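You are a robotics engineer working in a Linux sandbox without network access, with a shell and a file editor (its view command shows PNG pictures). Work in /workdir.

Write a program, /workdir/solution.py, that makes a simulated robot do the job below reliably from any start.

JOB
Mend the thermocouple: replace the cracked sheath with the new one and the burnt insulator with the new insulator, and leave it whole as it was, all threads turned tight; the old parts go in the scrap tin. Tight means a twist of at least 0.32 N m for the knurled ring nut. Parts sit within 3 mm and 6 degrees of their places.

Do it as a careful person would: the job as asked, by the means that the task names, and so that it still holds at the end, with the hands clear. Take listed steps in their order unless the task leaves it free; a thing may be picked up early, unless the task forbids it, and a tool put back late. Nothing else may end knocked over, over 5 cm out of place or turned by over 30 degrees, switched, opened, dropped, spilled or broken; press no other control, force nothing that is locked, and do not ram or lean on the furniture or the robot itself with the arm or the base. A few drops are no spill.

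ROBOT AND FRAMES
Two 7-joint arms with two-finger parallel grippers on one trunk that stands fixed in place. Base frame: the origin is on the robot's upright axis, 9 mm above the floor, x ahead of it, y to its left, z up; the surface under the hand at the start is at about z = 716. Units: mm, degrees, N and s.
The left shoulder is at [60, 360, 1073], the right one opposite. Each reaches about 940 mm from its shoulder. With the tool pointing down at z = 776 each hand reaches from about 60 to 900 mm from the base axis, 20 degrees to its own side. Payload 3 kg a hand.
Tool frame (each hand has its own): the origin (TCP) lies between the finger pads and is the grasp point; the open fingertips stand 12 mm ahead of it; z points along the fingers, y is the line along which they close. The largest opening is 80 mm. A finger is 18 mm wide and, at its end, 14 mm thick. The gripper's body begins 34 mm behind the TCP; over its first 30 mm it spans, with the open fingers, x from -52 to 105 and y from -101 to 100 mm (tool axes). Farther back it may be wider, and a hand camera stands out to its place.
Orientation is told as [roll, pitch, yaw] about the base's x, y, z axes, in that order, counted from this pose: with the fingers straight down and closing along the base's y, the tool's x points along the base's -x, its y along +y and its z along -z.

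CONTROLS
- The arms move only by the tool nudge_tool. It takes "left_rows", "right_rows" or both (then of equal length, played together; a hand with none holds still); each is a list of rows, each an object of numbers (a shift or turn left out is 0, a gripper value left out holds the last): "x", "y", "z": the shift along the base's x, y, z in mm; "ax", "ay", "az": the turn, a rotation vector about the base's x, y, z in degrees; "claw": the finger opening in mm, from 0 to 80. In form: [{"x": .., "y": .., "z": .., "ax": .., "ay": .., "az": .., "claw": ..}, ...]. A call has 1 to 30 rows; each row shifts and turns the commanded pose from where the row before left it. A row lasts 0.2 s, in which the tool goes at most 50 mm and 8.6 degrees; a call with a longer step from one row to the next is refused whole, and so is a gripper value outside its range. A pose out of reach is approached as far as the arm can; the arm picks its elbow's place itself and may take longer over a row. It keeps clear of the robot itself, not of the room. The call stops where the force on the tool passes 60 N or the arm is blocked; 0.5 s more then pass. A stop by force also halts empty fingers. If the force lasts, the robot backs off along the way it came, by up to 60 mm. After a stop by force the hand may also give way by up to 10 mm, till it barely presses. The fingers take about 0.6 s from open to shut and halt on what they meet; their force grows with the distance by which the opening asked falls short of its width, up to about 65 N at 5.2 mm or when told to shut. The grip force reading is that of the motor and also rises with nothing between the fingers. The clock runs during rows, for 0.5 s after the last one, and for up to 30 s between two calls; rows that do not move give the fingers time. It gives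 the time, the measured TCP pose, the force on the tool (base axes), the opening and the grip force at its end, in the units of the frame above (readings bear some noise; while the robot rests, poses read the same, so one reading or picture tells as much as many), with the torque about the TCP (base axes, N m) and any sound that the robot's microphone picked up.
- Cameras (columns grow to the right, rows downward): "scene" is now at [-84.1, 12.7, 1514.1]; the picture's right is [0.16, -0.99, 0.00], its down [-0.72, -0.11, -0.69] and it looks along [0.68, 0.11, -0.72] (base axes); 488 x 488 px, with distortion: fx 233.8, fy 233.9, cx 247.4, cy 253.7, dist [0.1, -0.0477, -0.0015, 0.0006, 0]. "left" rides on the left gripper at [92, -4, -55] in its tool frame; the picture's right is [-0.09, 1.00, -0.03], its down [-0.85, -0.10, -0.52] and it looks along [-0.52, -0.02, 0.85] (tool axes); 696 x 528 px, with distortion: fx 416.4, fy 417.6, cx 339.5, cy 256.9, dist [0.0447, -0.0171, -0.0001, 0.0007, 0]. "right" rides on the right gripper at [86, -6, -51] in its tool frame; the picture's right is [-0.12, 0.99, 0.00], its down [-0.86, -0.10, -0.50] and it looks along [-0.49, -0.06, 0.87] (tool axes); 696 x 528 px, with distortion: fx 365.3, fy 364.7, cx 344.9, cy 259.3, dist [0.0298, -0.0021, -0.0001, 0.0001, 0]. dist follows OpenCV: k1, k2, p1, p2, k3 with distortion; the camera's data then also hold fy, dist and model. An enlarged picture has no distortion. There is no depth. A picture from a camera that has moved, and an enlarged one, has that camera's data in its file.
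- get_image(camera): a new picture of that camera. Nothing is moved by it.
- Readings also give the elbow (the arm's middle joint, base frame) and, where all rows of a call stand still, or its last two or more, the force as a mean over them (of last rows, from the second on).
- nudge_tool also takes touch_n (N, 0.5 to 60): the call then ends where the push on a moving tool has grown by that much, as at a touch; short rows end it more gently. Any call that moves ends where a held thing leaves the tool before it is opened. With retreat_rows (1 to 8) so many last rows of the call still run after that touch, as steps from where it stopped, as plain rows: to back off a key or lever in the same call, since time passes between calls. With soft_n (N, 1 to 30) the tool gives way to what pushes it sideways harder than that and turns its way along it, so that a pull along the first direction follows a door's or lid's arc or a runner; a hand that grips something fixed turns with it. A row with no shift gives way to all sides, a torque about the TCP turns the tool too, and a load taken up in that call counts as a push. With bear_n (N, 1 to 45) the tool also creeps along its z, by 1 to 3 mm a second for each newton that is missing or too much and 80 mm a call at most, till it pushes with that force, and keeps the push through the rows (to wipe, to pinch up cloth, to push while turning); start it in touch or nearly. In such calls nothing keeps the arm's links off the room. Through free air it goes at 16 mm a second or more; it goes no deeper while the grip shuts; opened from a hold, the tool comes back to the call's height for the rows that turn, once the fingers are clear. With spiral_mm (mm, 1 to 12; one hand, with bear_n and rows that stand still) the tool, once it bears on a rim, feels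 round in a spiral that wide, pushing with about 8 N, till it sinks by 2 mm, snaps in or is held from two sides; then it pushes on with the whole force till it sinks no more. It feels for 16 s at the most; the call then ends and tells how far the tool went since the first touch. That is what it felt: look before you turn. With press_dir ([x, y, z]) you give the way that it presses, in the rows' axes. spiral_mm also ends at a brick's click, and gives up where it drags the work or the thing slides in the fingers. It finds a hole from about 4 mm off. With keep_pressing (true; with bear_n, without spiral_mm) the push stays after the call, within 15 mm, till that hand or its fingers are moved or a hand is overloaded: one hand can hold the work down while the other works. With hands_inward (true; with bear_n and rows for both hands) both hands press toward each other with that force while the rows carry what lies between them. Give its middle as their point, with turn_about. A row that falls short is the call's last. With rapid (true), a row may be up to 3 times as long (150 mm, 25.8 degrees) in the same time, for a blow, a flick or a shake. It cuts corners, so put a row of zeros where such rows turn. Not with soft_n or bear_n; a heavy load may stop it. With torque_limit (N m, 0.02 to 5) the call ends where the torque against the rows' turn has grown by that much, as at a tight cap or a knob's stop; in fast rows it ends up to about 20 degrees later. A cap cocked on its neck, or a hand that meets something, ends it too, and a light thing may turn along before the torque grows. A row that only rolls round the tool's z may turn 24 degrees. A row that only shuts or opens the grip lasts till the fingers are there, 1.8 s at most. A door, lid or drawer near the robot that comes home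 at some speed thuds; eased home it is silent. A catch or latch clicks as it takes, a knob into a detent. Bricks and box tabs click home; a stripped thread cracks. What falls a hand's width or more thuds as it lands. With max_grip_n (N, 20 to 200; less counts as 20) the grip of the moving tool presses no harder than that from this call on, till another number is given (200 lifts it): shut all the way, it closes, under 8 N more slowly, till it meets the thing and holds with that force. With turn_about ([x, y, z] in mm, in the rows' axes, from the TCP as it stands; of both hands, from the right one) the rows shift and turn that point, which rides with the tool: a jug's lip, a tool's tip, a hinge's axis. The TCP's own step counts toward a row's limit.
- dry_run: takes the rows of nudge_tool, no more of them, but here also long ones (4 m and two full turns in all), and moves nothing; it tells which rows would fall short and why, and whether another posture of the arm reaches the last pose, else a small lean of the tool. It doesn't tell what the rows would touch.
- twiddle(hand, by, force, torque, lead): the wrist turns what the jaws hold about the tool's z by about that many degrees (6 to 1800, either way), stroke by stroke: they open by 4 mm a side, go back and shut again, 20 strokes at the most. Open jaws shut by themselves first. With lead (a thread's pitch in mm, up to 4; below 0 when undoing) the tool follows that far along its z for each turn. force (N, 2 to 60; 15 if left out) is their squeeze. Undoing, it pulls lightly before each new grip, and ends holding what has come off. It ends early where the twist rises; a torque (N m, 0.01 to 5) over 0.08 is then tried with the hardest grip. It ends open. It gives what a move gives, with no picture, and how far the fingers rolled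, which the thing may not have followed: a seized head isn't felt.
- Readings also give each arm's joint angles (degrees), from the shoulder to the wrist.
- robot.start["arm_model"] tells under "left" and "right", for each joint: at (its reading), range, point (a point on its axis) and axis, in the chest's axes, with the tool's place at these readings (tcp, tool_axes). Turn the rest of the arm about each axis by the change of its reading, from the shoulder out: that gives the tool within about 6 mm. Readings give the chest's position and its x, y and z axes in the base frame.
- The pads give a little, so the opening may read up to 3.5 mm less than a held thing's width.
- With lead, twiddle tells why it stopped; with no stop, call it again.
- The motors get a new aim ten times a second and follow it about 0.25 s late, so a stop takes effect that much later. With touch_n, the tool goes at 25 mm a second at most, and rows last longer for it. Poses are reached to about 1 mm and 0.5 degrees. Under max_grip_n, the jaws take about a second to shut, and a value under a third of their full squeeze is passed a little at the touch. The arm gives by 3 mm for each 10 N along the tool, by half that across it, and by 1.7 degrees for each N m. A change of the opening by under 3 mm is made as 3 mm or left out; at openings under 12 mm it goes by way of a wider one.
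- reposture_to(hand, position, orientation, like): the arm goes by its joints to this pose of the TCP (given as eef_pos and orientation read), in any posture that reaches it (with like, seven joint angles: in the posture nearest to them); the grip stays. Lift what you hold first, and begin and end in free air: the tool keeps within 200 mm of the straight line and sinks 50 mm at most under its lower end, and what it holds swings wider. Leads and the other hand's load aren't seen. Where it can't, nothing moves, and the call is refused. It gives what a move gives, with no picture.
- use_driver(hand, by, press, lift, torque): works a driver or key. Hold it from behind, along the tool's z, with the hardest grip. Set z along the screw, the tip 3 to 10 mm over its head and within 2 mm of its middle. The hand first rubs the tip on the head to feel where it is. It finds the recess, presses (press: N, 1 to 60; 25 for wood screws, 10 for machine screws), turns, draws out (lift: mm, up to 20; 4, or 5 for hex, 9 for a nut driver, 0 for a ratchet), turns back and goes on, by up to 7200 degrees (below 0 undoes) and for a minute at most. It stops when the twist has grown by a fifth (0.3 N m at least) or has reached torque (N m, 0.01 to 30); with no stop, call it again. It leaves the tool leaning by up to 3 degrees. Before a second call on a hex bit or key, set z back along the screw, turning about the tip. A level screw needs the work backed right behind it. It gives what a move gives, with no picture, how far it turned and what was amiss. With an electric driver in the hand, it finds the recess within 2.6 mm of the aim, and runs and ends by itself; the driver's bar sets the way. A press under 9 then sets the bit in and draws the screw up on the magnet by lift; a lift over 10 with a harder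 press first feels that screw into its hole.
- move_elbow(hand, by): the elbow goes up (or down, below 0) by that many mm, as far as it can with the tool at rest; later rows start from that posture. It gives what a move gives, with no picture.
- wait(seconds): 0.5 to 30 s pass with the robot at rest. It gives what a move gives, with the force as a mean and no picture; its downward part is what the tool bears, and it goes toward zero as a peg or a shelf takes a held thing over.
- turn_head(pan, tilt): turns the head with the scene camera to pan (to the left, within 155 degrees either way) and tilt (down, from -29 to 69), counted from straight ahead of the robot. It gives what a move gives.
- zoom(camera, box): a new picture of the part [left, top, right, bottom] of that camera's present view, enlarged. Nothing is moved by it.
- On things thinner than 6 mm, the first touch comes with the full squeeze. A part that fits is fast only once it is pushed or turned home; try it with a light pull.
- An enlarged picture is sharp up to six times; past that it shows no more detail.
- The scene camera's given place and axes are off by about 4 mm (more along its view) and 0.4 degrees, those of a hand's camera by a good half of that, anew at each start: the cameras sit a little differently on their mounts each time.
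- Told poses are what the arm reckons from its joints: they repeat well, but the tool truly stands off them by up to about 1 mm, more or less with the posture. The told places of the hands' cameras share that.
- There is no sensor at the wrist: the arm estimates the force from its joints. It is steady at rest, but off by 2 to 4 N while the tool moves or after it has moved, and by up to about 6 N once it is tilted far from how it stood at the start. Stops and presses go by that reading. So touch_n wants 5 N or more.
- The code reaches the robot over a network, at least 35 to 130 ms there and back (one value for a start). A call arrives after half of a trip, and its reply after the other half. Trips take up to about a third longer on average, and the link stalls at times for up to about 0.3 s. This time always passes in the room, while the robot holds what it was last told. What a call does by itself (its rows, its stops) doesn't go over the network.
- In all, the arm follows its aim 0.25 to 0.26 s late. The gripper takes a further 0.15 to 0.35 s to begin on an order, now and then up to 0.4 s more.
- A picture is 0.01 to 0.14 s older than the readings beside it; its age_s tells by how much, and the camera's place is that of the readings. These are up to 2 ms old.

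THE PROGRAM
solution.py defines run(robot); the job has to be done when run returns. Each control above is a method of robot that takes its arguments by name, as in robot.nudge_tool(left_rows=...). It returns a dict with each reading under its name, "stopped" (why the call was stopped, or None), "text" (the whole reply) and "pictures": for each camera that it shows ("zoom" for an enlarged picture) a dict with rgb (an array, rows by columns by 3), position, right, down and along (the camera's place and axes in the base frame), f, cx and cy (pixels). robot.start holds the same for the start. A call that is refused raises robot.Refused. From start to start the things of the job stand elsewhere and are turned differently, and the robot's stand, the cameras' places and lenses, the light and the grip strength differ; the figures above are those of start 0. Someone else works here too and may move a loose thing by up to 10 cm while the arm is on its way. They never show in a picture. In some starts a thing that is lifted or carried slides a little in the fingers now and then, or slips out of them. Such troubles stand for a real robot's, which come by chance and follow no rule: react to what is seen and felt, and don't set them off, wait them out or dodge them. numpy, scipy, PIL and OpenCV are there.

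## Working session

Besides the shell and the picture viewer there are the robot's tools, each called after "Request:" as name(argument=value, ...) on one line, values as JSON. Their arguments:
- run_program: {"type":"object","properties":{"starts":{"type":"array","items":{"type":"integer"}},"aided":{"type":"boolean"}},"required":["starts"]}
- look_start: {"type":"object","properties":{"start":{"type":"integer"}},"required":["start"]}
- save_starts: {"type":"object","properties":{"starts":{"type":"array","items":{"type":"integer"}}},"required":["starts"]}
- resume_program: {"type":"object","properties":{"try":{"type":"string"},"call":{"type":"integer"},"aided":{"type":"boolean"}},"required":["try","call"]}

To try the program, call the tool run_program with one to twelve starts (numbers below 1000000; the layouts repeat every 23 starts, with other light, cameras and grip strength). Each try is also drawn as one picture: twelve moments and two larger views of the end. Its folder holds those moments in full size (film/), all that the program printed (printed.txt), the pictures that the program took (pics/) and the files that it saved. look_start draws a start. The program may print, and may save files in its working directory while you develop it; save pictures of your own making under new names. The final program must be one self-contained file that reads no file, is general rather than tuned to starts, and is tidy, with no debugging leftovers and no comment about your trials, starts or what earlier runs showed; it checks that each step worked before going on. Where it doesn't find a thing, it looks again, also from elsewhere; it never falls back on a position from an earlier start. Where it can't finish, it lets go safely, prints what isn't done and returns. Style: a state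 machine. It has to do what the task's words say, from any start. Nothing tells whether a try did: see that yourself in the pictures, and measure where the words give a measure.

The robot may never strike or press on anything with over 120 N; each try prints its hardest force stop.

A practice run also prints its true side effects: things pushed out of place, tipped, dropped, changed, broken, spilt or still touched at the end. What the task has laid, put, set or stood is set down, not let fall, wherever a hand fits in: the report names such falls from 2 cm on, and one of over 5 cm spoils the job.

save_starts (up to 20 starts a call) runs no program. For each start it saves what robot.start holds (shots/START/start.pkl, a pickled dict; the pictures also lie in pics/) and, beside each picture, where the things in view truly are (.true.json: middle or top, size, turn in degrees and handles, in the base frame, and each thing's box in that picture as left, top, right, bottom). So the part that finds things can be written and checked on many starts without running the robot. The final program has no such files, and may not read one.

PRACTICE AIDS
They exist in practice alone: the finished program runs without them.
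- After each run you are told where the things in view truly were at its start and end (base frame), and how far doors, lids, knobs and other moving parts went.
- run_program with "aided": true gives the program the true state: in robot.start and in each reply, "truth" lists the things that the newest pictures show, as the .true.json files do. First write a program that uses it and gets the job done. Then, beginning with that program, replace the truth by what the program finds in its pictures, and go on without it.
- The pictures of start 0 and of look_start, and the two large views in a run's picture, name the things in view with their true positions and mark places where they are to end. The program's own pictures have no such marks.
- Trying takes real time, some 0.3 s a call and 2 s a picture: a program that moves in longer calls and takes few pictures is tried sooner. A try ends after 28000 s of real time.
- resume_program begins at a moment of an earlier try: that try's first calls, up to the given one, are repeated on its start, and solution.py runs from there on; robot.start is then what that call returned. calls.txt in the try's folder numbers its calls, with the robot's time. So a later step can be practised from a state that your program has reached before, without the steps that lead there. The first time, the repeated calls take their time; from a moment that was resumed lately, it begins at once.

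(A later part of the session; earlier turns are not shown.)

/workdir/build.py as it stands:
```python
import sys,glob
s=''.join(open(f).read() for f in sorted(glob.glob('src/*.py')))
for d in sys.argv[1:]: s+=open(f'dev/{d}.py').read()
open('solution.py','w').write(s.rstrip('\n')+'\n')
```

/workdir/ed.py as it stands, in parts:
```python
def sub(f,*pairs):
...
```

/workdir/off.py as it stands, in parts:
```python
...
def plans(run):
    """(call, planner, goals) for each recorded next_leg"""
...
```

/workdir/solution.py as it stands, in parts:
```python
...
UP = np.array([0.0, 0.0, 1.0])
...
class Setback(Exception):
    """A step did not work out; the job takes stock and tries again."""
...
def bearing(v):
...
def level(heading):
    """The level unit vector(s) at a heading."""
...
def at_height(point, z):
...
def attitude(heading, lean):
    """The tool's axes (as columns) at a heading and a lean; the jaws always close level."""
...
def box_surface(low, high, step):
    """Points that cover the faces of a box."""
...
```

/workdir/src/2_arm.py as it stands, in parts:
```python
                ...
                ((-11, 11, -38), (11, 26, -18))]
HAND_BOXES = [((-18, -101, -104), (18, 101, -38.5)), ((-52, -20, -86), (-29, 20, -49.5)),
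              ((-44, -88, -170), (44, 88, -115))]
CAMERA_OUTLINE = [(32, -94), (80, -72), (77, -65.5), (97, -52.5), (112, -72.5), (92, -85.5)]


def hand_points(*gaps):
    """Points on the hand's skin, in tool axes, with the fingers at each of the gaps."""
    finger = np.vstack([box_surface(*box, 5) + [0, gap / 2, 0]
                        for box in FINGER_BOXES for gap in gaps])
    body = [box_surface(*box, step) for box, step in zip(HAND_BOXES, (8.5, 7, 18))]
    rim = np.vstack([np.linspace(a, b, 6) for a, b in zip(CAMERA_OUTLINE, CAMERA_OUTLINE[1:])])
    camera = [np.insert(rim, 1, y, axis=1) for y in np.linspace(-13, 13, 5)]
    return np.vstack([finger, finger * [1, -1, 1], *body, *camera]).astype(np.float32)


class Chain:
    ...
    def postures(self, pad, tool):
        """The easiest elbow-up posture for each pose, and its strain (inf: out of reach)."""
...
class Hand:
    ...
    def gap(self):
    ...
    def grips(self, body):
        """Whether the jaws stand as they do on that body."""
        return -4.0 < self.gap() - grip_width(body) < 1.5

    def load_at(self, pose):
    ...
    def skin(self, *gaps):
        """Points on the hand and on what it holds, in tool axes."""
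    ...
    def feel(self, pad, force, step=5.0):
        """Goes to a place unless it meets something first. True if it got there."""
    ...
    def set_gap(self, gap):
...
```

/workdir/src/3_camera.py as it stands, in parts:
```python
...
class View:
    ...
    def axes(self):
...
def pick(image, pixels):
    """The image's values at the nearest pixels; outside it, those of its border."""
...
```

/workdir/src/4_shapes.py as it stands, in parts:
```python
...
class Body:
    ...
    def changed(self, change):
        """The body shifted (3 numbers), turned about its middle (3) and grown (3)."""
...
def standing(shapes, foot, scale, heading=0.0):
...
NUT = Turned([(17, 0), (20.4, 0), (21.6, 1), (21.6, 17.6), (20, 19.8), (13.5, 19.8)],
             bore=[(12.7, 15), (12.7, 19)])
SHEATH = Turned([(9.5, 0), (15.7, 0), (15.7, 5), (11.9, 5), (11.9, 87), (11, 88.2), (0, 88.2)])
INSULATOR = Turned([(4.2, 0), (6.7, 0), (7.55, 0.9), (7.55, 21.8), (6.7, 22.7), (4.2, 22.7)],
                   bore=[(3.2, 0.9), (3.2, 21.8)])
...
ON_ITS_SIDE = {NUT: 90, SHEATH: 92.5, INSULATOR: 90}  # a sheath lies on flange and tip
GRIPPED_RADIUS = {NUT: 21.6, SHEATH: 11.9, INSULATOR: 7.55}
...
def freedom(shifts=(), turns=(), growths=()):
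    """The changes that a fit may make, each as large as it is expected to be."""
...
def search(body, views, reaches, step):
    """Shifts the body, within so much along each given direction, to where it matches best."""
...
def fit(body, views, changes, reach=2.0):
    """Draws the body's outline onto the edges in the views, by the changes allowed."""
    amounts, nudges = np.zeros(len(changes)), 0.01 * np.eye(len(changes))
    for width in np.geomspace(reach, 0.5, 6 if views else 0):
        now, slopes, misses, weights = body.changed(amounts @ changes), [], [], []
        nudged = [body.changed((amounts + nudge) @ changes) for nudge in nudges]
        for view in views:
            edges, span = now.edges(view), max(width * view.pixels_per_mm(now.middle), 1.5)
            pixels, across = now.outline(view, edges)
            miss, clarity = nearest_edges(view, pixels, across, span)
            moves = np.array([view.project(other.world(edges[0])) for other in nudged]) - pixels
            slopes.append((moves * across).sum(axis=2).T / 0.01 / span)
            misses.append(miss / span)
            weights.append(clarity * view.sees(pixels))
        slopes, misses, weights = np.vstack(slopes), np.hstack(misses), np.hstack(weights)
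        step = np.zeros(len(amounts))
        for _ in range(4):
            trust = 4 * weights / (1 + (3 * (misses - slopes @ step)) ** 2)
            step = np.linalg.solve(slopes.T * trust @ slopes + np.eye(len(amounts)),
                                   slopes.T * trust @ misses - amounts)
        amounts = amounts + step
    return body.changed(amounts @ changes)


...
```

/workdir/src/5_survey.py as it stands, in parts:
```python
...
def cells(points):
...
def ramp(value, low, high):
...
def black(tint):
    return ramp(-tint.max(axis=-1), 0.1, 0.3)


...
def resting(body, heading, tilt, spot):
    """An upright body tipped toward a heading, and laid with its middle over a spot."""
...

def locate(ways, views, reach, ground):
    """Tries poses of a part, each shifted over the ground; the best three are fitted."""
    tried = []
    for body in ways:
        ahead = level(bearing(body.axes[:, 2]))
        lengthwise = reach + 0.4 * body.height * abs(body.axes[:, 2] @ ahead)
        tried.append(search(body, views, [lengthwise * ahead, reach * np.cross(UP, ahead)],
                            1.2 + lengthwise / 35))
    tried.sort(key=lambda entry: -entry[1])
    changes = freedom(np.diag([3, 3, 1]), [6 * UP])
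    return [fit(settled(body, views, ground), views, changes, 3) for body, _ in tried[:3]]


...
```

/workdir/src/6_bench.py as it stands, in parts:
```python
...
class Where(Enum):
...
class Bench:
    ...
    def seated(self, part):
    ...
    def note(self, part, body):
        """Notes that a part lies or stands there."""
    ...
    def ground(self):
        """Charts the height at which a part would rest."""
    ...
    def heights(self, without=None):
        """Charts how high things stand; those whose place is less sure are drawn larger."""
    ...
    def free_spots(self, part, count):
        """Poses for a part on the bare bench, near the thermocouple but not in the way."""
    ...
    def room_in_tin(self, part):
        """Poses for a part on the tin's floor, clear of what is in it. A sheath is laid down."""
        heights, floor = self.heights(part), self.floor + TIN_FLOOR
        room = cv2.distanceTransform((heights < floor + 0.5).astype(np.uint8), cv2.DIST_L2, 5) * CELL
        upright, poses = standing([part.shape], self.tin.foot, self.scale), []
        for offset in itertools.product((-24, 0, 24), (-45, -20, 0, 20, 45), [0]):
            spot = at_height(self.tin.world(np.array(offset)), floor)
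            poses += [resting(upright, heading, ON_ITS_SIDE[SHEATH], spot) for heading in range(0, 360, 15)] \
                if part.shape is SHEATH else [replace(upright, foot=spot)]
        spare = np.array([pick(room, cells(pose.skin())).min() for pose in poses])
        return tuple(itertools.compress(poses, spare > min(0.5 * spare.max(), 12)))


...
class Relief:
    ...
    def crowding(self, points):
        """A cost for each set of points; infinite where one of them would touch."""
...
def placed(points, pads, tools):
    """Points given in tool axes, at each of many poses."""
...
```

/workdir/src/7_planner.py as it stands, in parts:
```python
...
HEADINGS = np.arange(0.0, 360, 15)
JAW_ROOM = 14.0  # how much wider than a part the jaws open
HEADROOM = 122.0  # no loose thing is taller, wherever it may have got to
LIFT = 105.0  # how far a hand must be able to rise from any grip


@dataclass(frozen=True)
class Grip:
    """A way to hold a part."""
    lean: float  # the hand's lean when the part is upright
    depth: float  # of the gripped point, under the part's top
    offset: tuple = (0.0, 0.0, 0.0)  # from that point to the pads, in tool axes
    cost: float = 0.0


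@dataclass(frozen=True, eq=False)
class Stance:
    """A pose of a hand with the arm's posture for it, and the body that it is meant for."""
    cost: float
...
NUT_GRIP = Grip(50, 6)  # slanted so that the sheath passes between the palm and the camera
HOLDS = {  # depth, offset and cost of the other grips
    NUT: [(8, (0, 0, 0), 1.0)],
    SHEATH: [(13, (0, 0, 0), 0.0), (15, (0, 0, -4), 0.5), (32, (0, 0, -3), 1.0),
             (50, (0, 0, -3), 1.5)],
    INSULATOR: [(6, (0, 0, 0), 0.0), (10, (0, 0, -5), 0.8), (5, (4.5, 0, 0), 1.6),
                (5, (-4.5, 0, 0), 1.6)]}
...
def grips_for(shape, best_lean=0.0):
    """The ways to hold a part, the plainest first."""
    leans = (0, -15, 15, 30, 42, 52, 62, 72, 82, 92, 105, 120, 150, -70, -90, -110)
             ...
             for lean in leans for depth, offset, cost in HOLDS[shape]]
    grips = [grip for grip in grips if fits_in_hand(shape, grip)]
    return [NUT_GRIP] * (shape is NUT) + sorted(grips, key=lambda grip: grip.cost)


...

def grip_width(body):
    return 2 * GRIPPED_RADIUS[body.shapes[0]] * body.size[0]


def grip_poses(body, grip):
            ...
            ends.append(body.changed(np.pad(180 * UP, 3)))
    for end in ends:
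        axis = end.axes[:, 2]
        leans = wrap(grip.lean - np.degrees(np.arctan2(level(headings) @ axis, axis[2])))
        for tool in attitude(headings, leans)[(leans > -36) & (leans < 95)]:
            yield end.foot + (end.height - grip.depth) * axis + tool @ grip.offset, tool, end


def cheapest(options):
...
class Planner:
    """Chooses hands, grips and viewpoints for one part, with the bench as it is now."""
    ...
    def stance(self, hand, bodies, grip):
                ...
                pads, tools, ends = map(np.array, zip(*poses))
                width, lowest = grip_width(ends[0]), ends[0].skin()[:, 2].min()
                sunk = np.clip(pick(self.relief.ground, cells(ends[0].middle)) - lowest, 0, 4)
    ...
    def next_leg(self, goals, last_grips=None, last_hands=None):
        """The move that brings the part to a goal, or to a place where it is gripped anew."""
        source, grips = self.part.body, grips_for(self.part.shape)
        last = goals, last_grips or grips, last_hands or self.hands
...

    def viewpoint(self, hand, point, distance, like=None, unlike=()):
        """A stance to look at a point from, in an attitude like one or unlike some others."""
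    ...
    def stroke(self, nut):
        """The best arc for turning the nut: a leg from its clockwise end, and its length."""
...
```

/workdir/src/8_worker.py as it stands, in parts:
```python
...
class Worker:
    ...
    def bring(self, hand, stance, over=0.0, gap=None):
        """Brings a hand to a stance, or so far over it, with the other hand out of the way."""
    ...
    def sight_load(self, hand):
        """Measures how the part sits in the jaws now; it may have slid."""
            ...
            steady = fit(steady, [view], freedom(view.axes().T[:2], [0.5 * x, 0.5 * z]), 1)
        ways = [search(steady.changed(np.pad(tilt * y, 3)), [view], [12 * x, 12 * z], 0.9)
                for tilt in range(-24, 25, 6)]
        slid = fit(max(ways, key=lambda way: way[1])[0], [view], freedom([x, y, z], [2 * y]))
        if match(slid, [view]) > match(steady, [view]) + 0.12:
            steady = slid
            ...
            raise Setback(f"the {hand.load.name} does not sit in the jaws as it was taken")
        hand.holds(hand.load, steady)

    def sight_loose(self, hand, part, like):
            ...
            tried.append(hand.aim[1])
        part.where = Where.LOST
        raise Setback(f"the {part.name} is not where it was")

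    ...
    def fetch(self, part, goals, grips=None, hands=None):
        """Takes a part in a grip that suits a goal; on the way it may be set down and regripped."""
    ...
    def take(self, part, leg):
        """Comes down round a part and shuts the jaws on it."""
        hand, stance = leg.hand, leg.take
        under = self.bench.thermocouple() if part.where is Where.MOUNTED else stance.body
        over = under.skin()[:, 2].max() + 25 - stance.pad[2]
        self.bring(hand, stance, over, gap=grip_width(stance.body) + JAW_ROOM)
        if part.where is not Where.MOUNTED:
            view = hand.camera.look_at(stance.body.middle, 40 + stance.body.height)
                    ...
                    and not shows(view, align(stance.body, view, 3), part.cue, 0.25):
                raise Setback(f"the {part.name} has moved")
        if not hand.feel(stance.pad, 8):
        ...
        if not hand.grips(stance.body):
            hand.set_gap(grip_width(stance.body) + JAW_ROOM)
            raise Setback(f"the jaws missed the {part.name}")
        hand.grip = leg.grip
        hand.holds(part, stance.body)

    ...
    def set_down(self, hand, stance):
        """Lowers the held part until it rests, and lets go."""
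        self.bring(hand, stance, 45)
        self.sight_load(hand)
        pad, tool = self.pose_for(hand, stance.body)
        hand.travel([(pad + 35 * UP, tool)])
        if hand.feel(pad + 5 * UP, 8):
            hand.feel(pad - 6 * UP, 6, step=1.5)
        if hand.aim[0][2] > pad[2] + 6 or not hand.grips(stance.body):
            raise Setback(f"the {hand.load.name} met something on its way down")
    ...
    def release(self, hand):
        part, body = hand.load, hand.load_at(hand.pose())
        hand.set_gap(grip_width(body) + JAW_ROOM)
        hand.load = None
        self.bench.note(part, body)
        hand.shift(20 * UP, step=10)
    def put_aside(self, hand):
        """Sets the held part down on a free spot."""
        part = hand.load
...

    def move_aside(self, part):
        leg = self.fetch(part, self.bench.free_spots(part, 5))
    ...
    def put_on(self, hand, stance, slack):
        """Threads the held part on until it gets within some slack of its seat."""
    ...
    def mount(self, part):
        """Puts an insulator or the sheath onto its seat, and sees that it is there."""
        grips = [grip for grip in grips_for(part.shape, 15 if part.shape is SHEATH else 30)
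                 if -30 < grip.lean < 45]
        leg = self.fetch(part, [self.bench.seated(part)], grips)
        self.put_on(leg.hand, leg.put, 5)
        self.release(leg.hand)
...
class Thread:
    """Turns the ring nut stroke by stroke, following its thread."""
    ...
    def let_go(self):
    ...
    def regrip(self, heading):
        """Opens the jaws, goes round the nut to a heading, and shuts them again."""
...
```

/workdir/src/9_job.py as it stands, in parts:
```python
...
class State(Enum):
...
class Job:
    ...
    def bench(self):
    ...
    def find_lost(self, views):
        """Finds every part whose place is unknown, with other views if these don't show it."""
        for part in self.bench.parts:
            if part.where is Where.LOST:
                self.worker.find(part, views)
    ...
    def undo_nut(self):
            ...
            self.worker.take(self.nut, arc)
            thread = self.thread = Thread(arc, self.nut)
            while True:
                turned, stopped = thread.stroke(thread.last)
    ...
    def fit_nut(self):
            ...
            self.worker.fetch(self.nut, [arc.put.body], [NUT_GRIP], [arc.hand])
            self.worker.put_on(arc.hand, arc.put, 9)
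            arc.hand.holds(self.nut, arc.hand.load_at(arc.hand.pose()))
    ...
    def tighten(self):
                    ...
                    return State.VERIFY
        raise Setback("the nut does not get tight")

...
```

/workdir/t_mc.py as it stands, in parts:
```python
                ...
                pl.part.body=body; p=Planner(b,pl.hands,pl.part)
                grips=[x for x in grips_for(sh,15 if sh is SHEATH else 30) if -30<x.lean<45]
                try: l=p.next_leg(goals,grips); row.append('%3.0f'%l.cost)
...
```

```bash
cd /workdir && cat ed.py && cat > e1.py <<'EOF'
from ed import sub
sub(2, '''HAND_BOXES = [((-18, -101, -104), (18, 101, -38.5)), ((-52, -20, -86), (-29, 20, -49.5)),
              ((-44, -88, -170), (44, 88, -115))]
''','''HAND_BOXES = [((-18, -101, -104), (18, 101, -38.5)), ((-52, -20, -86), (-29, 20, -49.5)),
              ((-31, -88, -140), (31, 88, -115))]
WRIST_RADIUS, WRIST_SPAN = 44.0, (-170, -115)
''',
'''    body = [box_surface(*box, step) for box, step in zip(HAND_BOXES, (8.5, 7, 18))]
''','''    body = [box_surface(*box, step) for box, step in zip(HAND_BOXES, (8.5, 7, 10))]
    wrist = box_surface((-1, -1, 0), (1, 1, 1), 0.2)
    across = wrist[:, :2] / np.maximum(np.linalg.norm(wrist[:, :2], axis=1, keepdims=True), 1)
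    body.append(np.column_stack([WRIST_RADIUS * across, np.interp(wrist[:, 2], (0, 1), WRIST_SPAN)]))
''',
'''def hand_points(*gaps):''','''@functools.lru_cache(maxsize=8)
def hand_points(*gaps):''',
'''        return -4.0 < self.gap() - grip_width(body) < 1.5
''','''        return grip_width(body) - 4.0 < self.gap() < grip_width(body, self.grip) + 1.5
''')
sub(5,'''    return ramp(-tint.max(axis=-1), 0.1, 0.3)''','''    return ramp(-tint.min(axis=-1), 0.12, 0.35)''',
'''def locate(ways''','''def at_rest(body):
    """A part as it settles when it is let go: on its foot, its side or its head."""
    tilt = min((0, ON_ITS_SIDE[body.shapes[0]], 180), key=lambda tilt: abs(tilt - body.tilt))
    spot = at_height(body.middle, body.skin()[:, 2].min())
    return resting(standing(body.shapes, spot, body.size), bearing(body.axes[:, 2]), tilt, spot)


def locate(ways''')
sub(6,'''        """Poses for a part on the tin's floor, clear of what is in it. A sheath is laid down."""''',
'''        """Poses for a part on the tin's floor, clear of what is in it. Only a short part stands."""''',
('''            poses += [resting(upright, heading, ON_ITS_SIDE[SHEATH]''','''[replace(upright, foot=spot)]
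'''),'''            if part.shape is SHEATH or part.body.tilt > 45:
                poses += [resting(upright, heading, ON_ITS_SIDE[part.shape], spot)
                          for heading in range(0, 360, 15)]
            else:
                poses.append(replace(upright, foot=spot))
''')
sub(7,'''LIFT = 105.0  # how far a hand must be able to rise from any grip
''','''LIFT = 105.0  # how far a hand must be able to rise from any grip
ROCK = 8.0  # a part that is let go on its rim, tilted by this much, rocks flat by itself
''',
'''    cost: float = 0.0


@dataclass(frozen=True, eq=False)
class Stance''','''    cost: float = 0.0
    skew: float = 0.0  # how far from square the jaws are to a lying part


@dataclass(frozen=True, eq=False)
class Stance''',
('''    NUT: [(8, (0, 0, 0), 1.0)],''','''    grips = [grip for grip in grips if fits'''),
'''    NUT: [(6, (0, 0, 0), 1.0), (13, (0, 0, 0), 1.5)],
    SHEATH: [(13, (0, 0, 0), 0.0), (15, (0, 0, -4), 0.5), (32, (0, 0, -3), 1.0),
             (50, (0, 0, -3), 1.5), (66, (0, 0, -3), 2.5)],
    INSULATOR: [(6, (0, 0, 0), 0.0), (10, (0, 0, -5), 0.8), (10, (0, 0, -6.5), 1.5),
                (5, (4.5, 0, 0), 1.6), (5, (-4.5, 0, 0), 1.6)]}
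LEANS = (0, -15, 15, 22, 30, 42, 52, 60, 72, 82, 92, 105, 120, 135, 150, 180, -50, -70, -90, -110)


@functools.cache
def grips_for(shape, best_lean=0.0):
    """The ways to hold a part, the plainest first."""
    grips = [Grip(lean, depth, offset, cost + abs(lean - best_lean) / 50)
             for lean in LEANS for depth, offset, cost in HOLDS[shape]]
    if shape is INSULATOR:  # short enough to be pinched askew out of a tight corner
        grips += [Grip(90 + lean, 11.7, (0, 0, -2.5 - abs(lean) / 10), 6.0, skew)
                  for lean in (0, 10, 17, 25, -15) for skew in (-65, -50, -35, 35, 50, 65, 90)]
    grips = [grip for grip in grips if fits''',
('''def grip_width(body):''','''    for end in ends:'''),'''def grip_width(body, grip=NUT_GRIP):
    """How wide a part is between the jaws, at the most."""
    width = 2 * GRIPPED_RADIUS[body.shapes[0]] * body.size[0]
    return np.hypot(width, body.height) if grip.skew else width


def grip_poses(body, grip):
    """The poses of a hand that holds a body in a grip, each with the body as it counts then."""
    ends, headings = [body], HEADINGS
    if 5 < body.tilt < 175:
        headings = bearing(body.axes[:, 2]) + np.array([0.0, 180.0])
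    if body.shapes[0] is INSULATOR and body.tilt > 45:
        ends.append(body.changed(np.pad(180 * UP, 3)))
    elif grip.skew:
        return
    for end in ends:''',
'''attitude(headings, leans)[''','''attitude(headings + grip.skew, leans)[''',
'''grip_width(ends[0]), ends''','''grip_width(ends[0], grip), ends''',
('''        source, grips = self.part.body, grips_for(self.part.shape)''','''    def viewpoint('''),
'''        grips, stopovers = grips_for(self.part.shape), list(self.stopovers())

        @functools.cache
        def first_leg(source, most_tilt):
            best = self.leg(source, goals, last_grips or grips, last_hands or self.hands)
            for stop, poses in stopovers:
                if best.cost > (10 if best.is_last else 14) and stop.tilt < most_tilt:
                    leg = self.leg(source, poses, grips, self.hands)
                    if leg.cost + 4 < best.cost:
                        cost = leg.cost + 4 + first_leg(stop, stop.tilt - 45).cost
                        best = cheapest([best, replace(leg, cost=cost, is_last=False)])
            return best

        leg = first_leg(self.part.body, self.part.body.tilt + 45)
        if not np.isfinite(leg.cost):
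            raise Setback(f"no hand has a way to move the {self.part.name}")
        return leg

    def stopovers(self):
        """Ways for the part to rest on free spots, each with the poses to let go of it in."""
        spots, side = self.bench.free_spots(self.part, 6), ON_ITS_SIDE[self.part.shape]
        for body in spots:
            yield body, (body,)
        for body in spots[:3]:
            yield body, tuple(resting(body, heading, ROCK, body.foot) for heading in HEADINGS)
        for body, heading in itertools.product(spots[:2], range(0, 360, 60)):
            tilts = (side, side + ROCK) if self.part.shape is NUT else (side,)
            poses = tuple(resting(body, heading, tilt, body.foot) for tilt in tilts)
            yield poses[0], poses
        for body in spots[:2] * (self.part.shape is not INSULATOR):
            body = resting(body, 0, 180, body.foot)
            yield body, (body,)

    def viewpoint(''')
sub(8,'''        ways = [search(steady.changed(np.pad(tilt * y, 3)), [view], [12 * x, 12 * z], 0.9)
                for tilt in range(-24, 25, 6)]
        slid = fit(max(ways, key=lambda way: way[1])[0], [view], freedom([x, y, z], [2 * y]))
''','''        ways = {tilt: search(steady.changed(np.pad(tilt * y, 3)), [view], [12 * x, 12 * z], 0.9)
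                for tilt in range(-15, 16, 5)}
        slid, _ = ways[max(ways, key=lambda tilt: ways[tilt][1] - abs(tilt) / 100)]
        slid = fit(slid, [view], freedom([x, y, z], [y]))
''',
'''        for _ in range(4):
            leg = self.planner(part).next_leg''','''        for _ in range(5):
            leg = self.planner(part).next_leg''',
'''        hand, stance = leg.hand, leg.take
''','''        hand, stance = leg.hand, leg.take
        hand.grip, opening = leg.grip, grip_width(stance.body, leg.grip) + JAW_ROOM
''',
'''gap=grip_width(stance.body) + JAW_ROOM)
        if part''','''gap=opening)
        if part''',
'''            hand.set_gap(grip_width(stance.body) + JAW_ROOM)
''','''            hand.set_gap(opening)
''',
'''        hand.grip = leg.grip
        hand.holds''','''        hand.holds''',
'''                raise Setback(f"the {part.name} has moved")''','''                part.where = Where.LOST
                raise Setback(f"the {part.name} has moved")''',
'''        self.bring(hand, stance, 45)
        self.sight_load(hand)
''','''        self.bring(hand, stance, 45)
        if not hand.grip.skew:
            self.sight_load(hand)
''',
'''        if hand.feel(pad + 5 * UP, 8):''','''        if hand.feel(pad + 8 * UP, 8):''',
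'''> pad[2] + 6 or''','''> pad[2] + 10 or''',
'''        hand.set_gap(grip_width(body) + JAW_ROOM)
        hand.load = None
        self.bench.note(part, body)''','''        hand.set_gap(grip_width(body, hand.grip) + JAW_ROOM)
        hand.load = None
        self.bench.note(part, at_rest(body))''',
('''        """Sets the held part down on a free spot."""''','''    def move_aside'''),
'''        """Sets the held part down on a free spot, upright if the grip allows it."""
        part, planner = hand.load, self.planner(hand.load)
        for poses in (self.bench.free_spots(part, 8), *(poses for _, poses in planner.stopovers())):
            stance = planner.stance(hand, poses, hand.grip)
            if np.isfinite(stance.cost):
                return self.set_down(hand, stance)
        raise Setback(f"there is no room for the {part.name}")

    def move_aside''',
'''        grips = [grip for grip in grips_for(part.shape, 15 if part.shape is SHEATH else 30)
                 if -30 < grip.lean < 45]
        leg = self.fetch(part, [self.bench.seated(part)], grips)
        self.put_on(leg.hand, leg.put, 5)''','''        best_lean, most_lean = (15, 45) if part.shape is SHEATH else (30, 65)
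        grips = [grip for grip in grips_for(part.shape, best_lean) if -30 < grip.lean < most_lean]
        leg = self.fetch(part, [self.bench.seated(part)], grips)
        self.put_on(leg.hand, leg.put, 8)''')
sub(9,'''        for part in self.bench.parts:
            if part.where is Where.LOOSE and part is not self.nut \\''','''        for part in self.bench.parts if self.setbacks[self.state] < 2 else ():
            if part.where is Where.LOOSE and part is not self.nut \\''',
'''arc.put, 9)''','''arc.put, 12)''',
('''        thread = self.thread
        while self.undone > -360 * 3:''','''        raise Setback("the nut does not get tight")'''),
'''        """Turns the nut down. It is tight once a slow stroke meets the full twist at once."""
        thread, is_seated = self.thread, False
        while self.undone > -360 * 3:
            end, swing = (thread.last - 30, 2.0) if is_seated else (thread.first, 8.0)
            turned, stopped = thread.stroke(end, swing, torque_limit=Thread.SEATING_TWIST)
            self.undone += turned
            if is_seated and stopped and turned > -6:
                thread.let_go()
                return State.VERIFY
            is_seated = bool(stopped)
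            thread.regrip(thread.last)
        raise Setback("the nut does not get tight")''')
EOF
python e1.py && sed -i 's/if -30<x.lean<45/if -30<x.lean<(45 if sh is SHEATH else 65)/' t_mc.py && sed -n 36,100p src/7_planner.py && ./par t_mc.py
```

```text
def sub(f,*pairs):
    import glob
    f=glob.glob('/workdir/src/%s_*.py'%f)[0] if isinstance(f,int) else f
    s=open(f).read()
    for a,b in zip(pairs[::2],pairs[1::2]):
        if isinstance(a,tuple):
            i=s.index(a[0]); j=s.index(a[1],i+1) if a[1] else len(s); s=s[:i]+b+s[j:]
        else:
            assert a in s,(f,a); s=s.replace(a,b)
    open(f,'w').write(s)
    hand: Hand = None
    grip: Grip = None
    take: Stance = None
    put: Stance = None
    is_last: bool = True


NUT_GRIP = Grip(50, 6)  # slanted so that the sheath passes between the palm and the camera
HOLDS = {  # depth, offset and cost of the other grips
    NUT: [(6, (0, 0, 0), 1.0), (13, (0, 0, 0), 1.5)],
    SHEATH: [(13, (0, 0, 0), 0.0), (15, (0, 0, -4), 0.5), (32, (0, 0, -3), 1.0),
             (50, (0, 0, -3), 1.5), (66, (0, 0, -3), 2.5)],
    INSULATOR: [(6, (0, 0, 0), 0.0), (10, (0, 0, -5), 0.8), (10, (0, 0, -6.5), 1.5),
                (5, (4.5, 0, 0), 1.6), (5, (-4.5, 0, 0), 1.6)]}
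LEANS = (0, -15, 15, 22, 30, 42, 52, 60, 72, 82, 92, 105, 120, 135, 150, 180, -50, -70, -90, -110)


@functools.cache
def grips_for(shape, best_lean=0.0):
    """The ways to hold a part, the plainest first."""
    grips = [Grip(lean, depth, offset, cost + abs(lean - best_lean) / 50)
             for lean in LEANS for depth, offset, cost in HOLDS[shape]]
    if shape is INSULATOR:  # short enough to be pinched askew out of a tight corner
        grips += [Grip(90 + lean, 11.7, (0, 0, -2.5 - abs(lean) / 10), 6.0, skew)
                  for lean in (0, 10, 17, 25, -15) for skew in (-65, -50, -35, 35, 50, 65, 90)]
    grips = [grip for grip in grips if fits    grips = [grip for grip in grips if fits_in_hand(shape, grip)]
    return [NUT_GRIP] * (shape is NUT) + sorted(grips, key=lambda grip: grip.cost)


def fits_in_hand(shape, grip):
    """Whether a part, even a large one, is clear of the palm in that grip."""
    skin = 1.1 * (shape.skin() - shape.height * UP) + grip.depth * UP
    skin = skin @ attitude(0, grip.lean) - grip.offset
    return not any(((skin > np.subtract(low, 3)) & (skin < np.add(high, 3))).all(axis=1).any()
                   for low, high in HAND_BOXES)


def grip_width(body, grip=NUT_GRIP):
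    """How wide a part is between the jaws, at the most."""
    width = 2 * GRIPPED_RADIUS[body.shapes[0]] * body.size[0]
    return np.hypot(width, body.height) if grip.skew else width


def grip_poses(body, grip):
    """The poses of a hand that holds a body in a grip, each with the body as it counts then."""
    ends, headings = [body], HEADINGS
    if 5 < body.tilt < 175:
        headings = bearing(body.axes[:, 2]) + np.array([0.0, 180.0])
    if body.shapes[0] is INSULATOR and body.tilt > 45:
        ends.append(body.changed(np.pad(180 * UP, 3)))
    elif grip.skew:
        return
    for end in ends:    for end in ends:
        axis = end.axes[:, 2]
        leans = wrap(grip.lean - np.degrees(np.arctan2(level(headings) @ axis, axis[2])))
        for tool in attitude(headings + grip.skew, leans)[(leans > -36) & (leans < 95)]:
            yield end.foot + (end.height - grip.depth) * axis + tool @ grip.offset, tool, end


def cheapest(options):
    return min(options, key=lambda option: option.cost)


class Planner:
    """Chooses hands, grips and viewpoints for one part, with the bench as it is now."""Traceback (most recent call last):
  File "/workdir/t_mc.py", line 1, in <module>
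    from off import *
  File "/workdir/off.py", line 6, in <module>
    exec(compile(src,'/tmp/sol_off_%d.py'%os.getpid(),'exec'))
         ~~~~~~~^^^^^^^^^^^^^^^^^^^^^^^^^^^^^^^^^^^^^^^^^^^^^
  File "/tmp/sol_off_5543.py", line 1201
    spare = np.array([pick(room, cells(pose.skin())).min() for pose in poses])
IndentationError: unexpected indent
Traceback (most recent call last):
  File "/workdir/t_mc.py", line 1, in <module>
    from off import *
  File "/workdir/off.py", line 6, in <module>
    exec(compile(src,'/tmp/sol_off_%d.py'%os.getpid(),'exec'))
         ~~~~~~~^^^^^^^^^^^^^^^^^^^^^^^^^^^^^^^^^^^^^^^^^^^^^
  File "/tmp/sol_off_5542.py", line 1201
    spare = np.array([pick(room, cells(pose.skin())).min() for pose in poses])
IndentationError: unexpected indent
```

```bash
cd /workdir; grep -n -E "replace\(upright, foot=spot\)\]|fits    grips|ends:    for|def viewpoint\(    def|move_aside    def|tight\"\)        raise" src/*.py
```

```text
src/6_bench.py:122:[replace(upright, foot=spot)]
src/7_planner.py:61:    grips = [grip for grip in grips if fits    grips = [grip for grip in grips if fits_in_hand(shape, grip)]
src/7_planner.py:88:    for end in ends:    for end in ends:
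src/7_planner.py:191:    def viewpoint(    def viewpoint(self, hand, point, distance, like=None, unlike=()):
src/8_worker.py:220:    def move_aside    def move_aside(self, part):
src/9_job.py:214:        raise Setback("the nut does not get tight")        raise Setback("the nut does not get tight")
```

```bash
cd /workdir && cat > e1.py <<'EOF'
from ed import sub
sub(6,'\n[replace(upright, foot=spot)]\n','\n')
sub(7,'    grips = [grip for grip in grips if fits    grips','    grips','    for end in ends:    for','    for','    def viewpoint(    def','    def')
sub(8,'    def move_aside    def','    def')
sub(9,'        raise Setback("the nut does not get tight")        raise','        raise')
EOF
python e1.py && ./par t_mc.py
```

```text
start6   [772. 146.] ins   4   6   7   7   6   6   4   5 |   X  15   X   X  19  18  14   7 | 24s
start6   [772. 146.] she   3   3   3   3   3   3   3   3 |   9   X   X  19   X   X   9  14 | 16s
start8   [761. -34.] ins  12   5   8   X   X  14   5   7 |   X   X   X   X   X   X  19  22 | 18s
start8   [761. -34.] she   3   4   4   4   3   3   3   2 |   X  11  14   X   X   X   X  11 | 17s
start10  [772. -74.] ins   4   6  11  14   X  14   4   6 |  17  19  19   X   X   X  19   8 | 30s
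start10  [772. -74.] she   3   3   3   3   3   3   2   3 |   9   X   X   X   X   X   X   X | 9s
start19  [770. -86.] ins   3   5   6   7  10   6   4   3 |  14  17  20   X   X   X  16   6 | 24s
start3   [802. 218.] ins   7  11  11  12  11   7   9   5 |   X   X  20   X  19   X  15   8 | 14s
start3   [802. 218.] she   2   3   3   3   3   3   2   2 |  12   X   X   X   X  19   8   9 | 13s
start5   [739. 354.] ins   4   5   8   9   8   7   5   8 |  18  16  18  17  17   X   X  14 | 31s
start5   [739. 354.] she   2   2   2   2   2   2   2   2 |  10   8  10  22  17  16   X   X | 16s
start7   [ 775. -202.] ins   3   3   6   7   6   7   3   4 |   X   X   X   X   X   X   X   X | 21s
start7   [ 775. -202.] she   2   2   3   3   3   2   2   2 |  10  16   X   X   X  11   X   X | 11s
start9   [766.   7.] ins   5   8   X   X   X  12   5   4 |  19  21   X   X   X   X   7   7 | 15s
start9   [766.   7.] she   4   4   4   5   4   3   3   3 |  13   X   X   X   X  20  11  10 | 18s
start12  [763. -87.] ins   3   4   6   7   7   7   4   3 |  14  15   X   X  20   X  15   5 | 11s
start12  [763. -87.] she   3   3   3   4   4   3   3   2 |  10  11   X   X   X   X  16  12 | 16s
```

```bash
cd /workdir && cat > t_mc.py <<'EOF'
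from off import *
runs=['018_start3','018_start5','018_start6','017_start7','018_start8','018_start9','018_start10','018_start12','018_start19']
def why(p):
    b=p.part.body; free=reach=take=0
    for g in grips_for(p.part.shape):
        P=list(grip_poses(b,g))
        if not P: continue
        pads,tools,ends=map(np.array,zip(*P)); w=grip_width(b,g)
        ok=np.isfinite(p.relief.crowding(placed(hand_points(w,w+JAW_ROOM),pads,tools))); free+=ok.sum()
        for h in p.hands:
            if ok.any(): reach+=np.isfinite(h.chain.postures(pads[ok],tools[ok])[1]).sum()
            take+=np.isfinite(p.stance(h,(b,),g).cost)
    return ' Xh' if not free else ' Xr' if not reach else ' Xw' if not take else ' Xo'
if __name__=='__main__':
  for run in runs[int(sys.argv[1])::2]:
    done=set(); rng=np.random.default_rng(len(run)+int(run[-1]))
    for call,pl,goals in plans(run):
        nm=pl.part.name
        if nm not in('new insulator','new sheath') or nm in done: continue
        done.add(nm); b=pl.bench; sh=pl.part.shape; g=b.ground(); row=[]; t=time.time(); own=pl.part.body
        grips=[x for x in grips_for(sh,15 if sh is SHEATH else 30) if -30<x.lean<(45 if sh is SHEATH else 65)]
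        def test(body):
            pl.part.body=body; p=Planner(b,pl.hands,pl.part)
            if body is not own and (pick(b.heights(pl.part),cells(body.skin()))>b.floor+1).any(): return '  -'
            try: return '%3.0f'%p.next_leg(goals,grips).cost
            except Setback: return why(p)
        row+=[test(own),'|']
        for lying in (0,1):
            for a in (-90,-45,-20,0,20,45,90,180):
                spot=b.head.foot+(90 if a%90 or a in(90,-90) else 80)*level(a); spot[2]=b.floor
                body=standing([sh],spot,b.scale)
                if lying:
                    h=rng.uniform(0,360)
                    if sh is SHEATH: spot=spot+(8+30*abs(np.cos(np.radians(h-a))))*level(a)
                    body=resting(body,h,ON_ITS_SIDE[sh],spot)
                row.append(test(body))
            row.append('|')
        print(run[4:].ljust(8),b.head.foot[:2].round(),nm[4:7],*row,'%.0fs'%(time.time()-t),flush=True)
EOF
./par t_mc.py
```

```text
start3   [802. 218.] ins   4 |   6  10  13  12  10   6   9   5 |  17  18  Xr  20  18  18  17   7 | 18s
start3   [802. 218.] she   2 |   2   -   3   3   3   2   2   2 |  Xh  20  Xr  Xr  Xr  13  10   9 | 13s
start6   [772. 146.] ins   3 |   4   5   6   7   6   5   3   5 |  16   -  Xr  Xr  16  14  14   7 | 18s
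start6   [772. 146.] she   3 |   3   -   4   3   3   3   3   3 |  17  Xr  Xr   -   -   -  18   - | 16s
start8   [761. -34.] ins   5 |   -   4   7  Xr  Xr   6   5   7 |   -  19  20  Xr  Xr  Xr  19  18 | 22s
start8   [761. -34.] she   2 |   -   4   4   4   3   -   -   2 |   -  21   -  Xh   -  20   -  16 | 15s
start10  [772. -74.] ins   4 |   4   5   8  14  Xr   7   4   6 |   6  14  Xr  Xr  Xr   -  18  10 | 25s
start10  [772. -74.] she   4 |   3   3   3   3   4   -   2   3 |   9  11  Xr  Xr  Xr  Xr  11   - | 14s
start19  [770. -86.] ins  20 |   3   4   4   7   9   7   3   3 |  13  14  17  Xr  Xr  Xr  17   6 | 29s
start5   [739. 354.] ins   6 |   4   4   5   9   8   6   5   8 |  13  14  14  14  16  14  16  18 | 35s
start5   [739. 354.] she  10 |   2   -   2   2   2   2   2   2 |  17   -  Xr  Xh   -  17  10   - | 13s
start7   [ 775. -202.] ins   3 |   3   3   4   7   4   4   3   4 |   6  17  17  Xr  18   -  16  Xo | 46s
start7   [ 775. -202.] she   2 |   -   2   3   3   3   -   -   2 |  12   -  Xh   -   -   -  10   - | 7s
start9   [766.   7.] ins   5 |   5   8  Xr  Xr  Xr   9   5   4 |  18  Xw  Xr  Xr  Xr  Xo   7   7 | 15s
start9   [766.   7.] she   3 |   4   4   4   5   4   3   3   3 |   -   -   -   -   -   -  10   9 | 14s
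start12  [763. -87.] ins   4 |   3   4   4   7   9   6   3   3 |  13  15  19  Xr  Xr  18  15   5 | 15s
start12  [763. -87.] she   2 |   3   3   3   4   4   3   2   2 |  10   -  Xh  Xh   -  Xr  15   9 | 14s
```

```bash
cd /workdir && cat > e1.py <<'EOF'
from ed import sub
sub(7,'''            for stop, poses in stopovers:
                if best.cost > (10 if best.is_last else 14) and stop.tilt < most_tilt:''',
'''            for tried, (stop, poses) in enumerate(stopovers):
                if best.cost > 10 + tried / 2 and stop.tilt < most_tilt:''',
'itertools.product(spots[:2], range(0, 360, 60))','itertools.product(spots, range(0, 360, 60))')
EOF
python e1.py; python build.py rec keep log; (time ./py replay.py 018_start10) 2>&1 | tail -5
```

```text
runs/018_start10 693 MB 286.14

real	1m2.791s
user	1m3.344s
sys	0m0.459s
```

Request:
run_program(starts=[19,11,13,14,15,16,17,18,20,21], aided=true)

```text
start 19: the program ran to its end; ended at 777 s after 403 calls; force stops 0; side effects: none; picture: runs/019_start19/film.png
truly, at the start (base frame, mm): insulator middle [848.0, -92.0, 732.0], turned -107.0 degrees; sheath middle [622.0, 147.0, 783.0], turned -10.0 degrees; knurled ring nut middle [770.0, -86.0, 782.0], turned -91.0 degrees; cracked sheath middle [770.0, -86.0, 826.0], turned -91.0 degrees; scrap tin top [785.0, -359.0, 729.0], turned -144.0 degrees; peg board middle [636.0, 103.0, 740.0], turned -104.0 degrees
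truly, at the end (base frame, mm): insulator middle [770.0, -86.0, 793.0], turned -91.0 degrees; insulator middle [770.0, -86.0, 816.0], turned -91.0 degrees; insulator middle [848.0, -92.0, 732.0], turned -107.0 degrees; sheath middle [622.0, 147.0, 783.0], turned -10.0 degrees; knurled ring nut middle [654.0, -177.0, 735.0], turned 89.0 degrees; cracked sheath middle [785.0, -357.0, 742.0], turned 119.0 degrees; burnt insulator middle [784.0, -392.0, 740.0], turned -126.0 degrees; scrap tin top [786.0, -360.0, 729.0], turned -144.0 degrees
GIVE_UP 8

start 11: the program ran to its end; ended at 730 s after 393 calls; force stops 1, the hardest at 60 N; side effects: none; picture: runs/019_start11/film.png
truly, at the start (base frame, mm): insulator middle [699.0, 245.0, 730.0], turned 105.0 degrees; sheath middle [683.0, 187.0, 763.0], turned -1.0 degrees; knurled ring nut middle [750.0, 70.0, 775.0], turned -92.0 degrees; cracked sheath middle [750.0, 70.0, 819.0], turned -92.0 degrees; scrap tin top [814.0, -193.0, 723.0], turned -57.0 degrees; scrap tin middle [814.0, -193.0, 736.0], turned -57.0 degrees; peg board middle [743.0, 365.0, 734.0], turned -87.0 degrees
truly, at the end (base frame, mm): insulator middle [751.0, 70.0, 832.0], turned 119.0 degrees; sheath middle [752.0, 70.0, 819.0], turned -61.0 degrees; knurled ring nut middle [684.0, -122.0, 729.0], turned -47.0 degrees; cracked sheath middle [815.0, -193.0, 737.0], turned 30.0 degrees; burnt insulator middle [783.0, -190.0, 735.0], turned -153.0 degrees; scrap tin top [814.0, -193.0, 723.0], turned -57.0 degrees
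GIVE_UP 8

start 13: the program ran to its end; ended at 2645 s after 1276 calls; force stops 0; side effects: none; picture: runs/019_start13/film.png
truly, at the start (base frame, mm): insulator middle [751.0, 233.0, 740.0], turned 13.0 degrees; sheath middle [679.0, 360.0, 786.0], turned -172.0 degrees; knurled ring nut middle [791.0, 111.0, 785.0], turned -76.0 degrees; cracked sheath middle [791.0, 111.0, 829.0], turned -76.0 degrees; scrap tin top [834.0, -98.0, 732.0], turned -112.0 degrees
truly, at the end (base frame, mm): sheath middle [791.0, 110.0, 829.0], turned 129.0 degrees; knurled ring nut middle [791.0, 111.0, 785.0], turned 162.0 degrees; cracked sheath middle [834.0, -96.0, 745.0], turned 149.0 degrees; burnt insulator middle [812.0, -88.0, 743.0], turned -124.0 degrees; scrap tin top [834.0, -98.0, 732.0], turned -112.0 degrees
GIVE_UP 8

start 14: the program ran to its end; ended at 1176 s after 642 calls; force stops 0; side effects: none; picture: runs/019_start14/film.png
truly, at the start (base frame, mm): insulator middle [625.0, 131.0, 727.0], turned 9.0 degrees; sheath middle [632.0, 272.0, 775.0], turned -162.0 degrees; knurled ring nut middle [755.0, -22.0, 774.0], turned -92.0 degrees; cracked sheath middle [755.0, -22.0, 820.0], turned -92.0 degrees; scrap tin top [693.0, -242.0, 720.0], turned -52.0 degrees; scrap tin middle [693.0, -242.0, 733.0], turned -52.0 degrees; peg board middle [709.0, 271.0, 731.0], turned -155.0 degrees
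truly, at the end (base frame, mm): sheath middle [755.0, -23.0, 820.0], turned 123.0 degrees; knurled ring nut middle [755.0, -22.0, 774.0], turned -67.0 degrees; cracked sheath middle [704.0, -260.0, 734.0], turned -142.0 degrees; burnt insulator middle [668.0, -205.0, 732.0], turned -124.0 degrees; scrap tin top [693.0, -242.0, 720.0], turned -52.0 degrees
DONE 1

start 15: the program ran to its end; ended at 1389 s after 673 calls; force stops 0; side effects: none; picture: runs/019_start15/film.png
truly, at the start (base frame, mm): insulator middle [753.0, 154.0, 734.0], turned 11.0 degrees; sheath middle [687.0, 0.0, 768.0], turned 118.0 degrees; knurled ring nut middle [760.0, 36.0, 780.0], turned -83.0 degrees; cracked sheath middle [760.0, 36.0, 826.0], turned -83.0 degrees; scrap tin top [791.0, -254.0, 726.0], turned -110.0 degrees; peg board middle [675.0, 295.0, 737.0], turned -79.0 degrees
truly, at the end (base frame, mm): sheath middle [761.0, 36.0, 826.0], turned 125.0 degrees; knurled ring nut middle [760.0, 36.0, 780.0], turned 126.0 degrees; cracked sheath middle [790.0, -252.0, 740.0], turned 172.0 degrees; burnt insulator middle [765.0, -266.0, 737.0], turned -24.0 degrees; scrap tin top [791.0, -254.0, 726.0], turned -110.0 degrees
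DONE 6

start 16: the program ran to its end; ended at 947 s after 468 calls; force stops 0; side effects: none; picture: runs/019_start16/film.png
truly, at the start (base frame, mm): insulator middle [536.0, 390.0, 739.0], turned 72.0 degrees; sheath middle [722.0, 239.0, 774.0], turned -153.0 degrees; knurled ring nut middle [735.0, 138.0, 787.0], turned -80.0 degrees; cracked sheath middle [735.0, 138.0, 832.0], turned -80.0 degrees; scrap tin top [698.0, -68.0, 731.0], turned -116.0 degrees; scrap tin middle [698.0, -68.0, 743.0], turned -116.0 degrees; peg board middle [654.0, 428.0, 743.0], turned -105.0 degrees
truly, at the end (base frame, mm): sheath middle [735.0, 138.0, 832.0], turned 161.0 degrees; knurled ring nut middle [735.0, 138.0, 787.0], turned -78.0 degrees; cracked sheath middle [698.0, -67.0, 745.0], turned -30.0 degrees; burnt insulator middle [722.0, -79.0, 743.0], turned 26.0 degrees; scrap tin top [698.0, -68.0, 731.0], turned -116.0 degrees
DONE 1

start 17: the program ran to its end; ended at 2286 s after 1090 calls; force stops 0; side effects: none; picture: runs/019_start17/film.png
truly, at the start (base frame, mm): insulator middle [685.0, 130.0, 732.0], turned 164.0 degrees; sheath middle [755.0, 247.0, 764.0], turned 31.0 degrees; knurled ring nut middle [791.0, 127.0, 776.0], turned -82.0 degrees; cracked sheath middle [791.0, 127.0, 820.0], turned -82.0 degrees; scrap tin top [761.0, -102.0, 724.0], turned -89.0 degrees; peg board middle [727.0, 414.0, 735.0], turned -52.0 degrees
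truly, at the end (base frame, mm): sheath middle [791.0, 128.0, 820.0], turned 30.0 degrees; knurled ring nut middle [791.0, 127.0, 776.0], turned -157.0 degrees; cracked sheath middle [759.0, -98.0, 738.0], turned 1.0 degrees; burnt insulator middle [734.0, -83.0, 735.0], turned -82.0 degrees; scrap tin top [761.0, -102.0, 724.0], turned -89.0 degrees
GIVE_UP 8

start 18: the program ran to its end; ended at 1185 s after 621 calls; force stops 0; side effects: none; picture: runs/019_start18/film.png
truly, at the start (base frame, mm): insulator middle [700.0, 218.0, 737.0], turned -51.0 degrees; sheath middle [682.0, 82.0, 773.0], turned 67.0 degrees; knurled ring nut middle [754.0, 105.0, 787.0], turned -89.0 degrees; cracked sheath middle [754.0, 105.0, 834.0], turned -89.0 degrees; scrap tin top [754.0, -209.0, 729.0], turned -77.0 degrees
truly, at the end (base frame, mm): sheath middle [754.0, 105.0, 834.0], turned 128.0 degrees; knurled ring nut middle [754.0, 105.0, 787.0], turned -148.0 degrees; cracked sheath middle [753.0, -208.0, 744.0], turned -166.0 degrees; burnt insulator middle [734.0, -230.0, 742.0], turned -74.0 degrees; scrap tin top [754.0, -209.0, 729.0], turned -77.0 degrees
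DONE 0

start 20: the program ran to its end; ended at 1336 s after 756 calls; force stops 0; side effects: none; picture: runs/019_start20/film.png
truly, at the start (base frame, mm): insulator middle [828.0, 359.0, 748.0], turned 123.0 degrees; sheath middle [720.0, 35.0, 769.0], turned -60.0 degrees; knurled ring nut middle [805.0, 68.0, 781.0], turned -100.0 degrees; cracked sheath middle [805.0, 68.0, 826.0], turned -100.0 degrees; scrap tin top [731.0, -240.0, 727.0], turned -113.0 degrees; scrap tin middle [731.0, -240.0, 740.0], turned -113.0 degrees; peg board middle [779.0, 347.0, 739.0], turned -113.0 degrees
truly, at the end (base frame, mm): sheath middle [805.0, 68.0, 826.0], turned -74.0 degrees; knurled ring nut middle [805.0, 68.0, 781.0], turned 155.0 degrees; cracked sheath middle [733.0, -241.0, 741.0], turned 156.0 degrees; burnt insulator middle [720.0, -215.0, 739.0], turned -116.0 degrees; scrap tin top [731.0, -240.0, 727.0], turned -113.0 degrees
DONE 0

start 21: the program ran to its end; ended at 1052 s after 554 calls; force stops 0; side effects: none; picture: runs/019_start21/film.png
truly, at the start (base frame, mm): insulator middle [571.0, 205.0, 758.0], turned 74.0 degrees; sheath middle [629.0, 164.0, 790.0], turned 108.0 degrees; knurled ring nut middle [770.0, -33.0, 789.0], turned -87.0 degrees; cracked sheath middle [770.0, -33.0, 832.0], turned -87.0 degrees; scrap tin top [772.0, -237.0, 738.0], turned -78.0 degrees; scrap tin middle [772.0, -237.0, 749.0], turned -78.0 degrees; peg board middle [631.0, 171.0, 749.0], turned -80.0 degrees
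truly, at the end (base frame, mm): sheath middle [771.0, -33.0, 832.0], turned -72.0 degrees; knurled ring nut middle [770.0, -33.0, 789.0], turned -62.0 degrees; cracked sheath middle [752.0, -262.0, 751.0], turned -171.0 degrees; burnt insulator middle [763.0, -191.0, 749.0], turned -132.0 degrees; scrap tin top [772.0, -237.0, 738.0], turned -78.0 degrees
DONE 1
```

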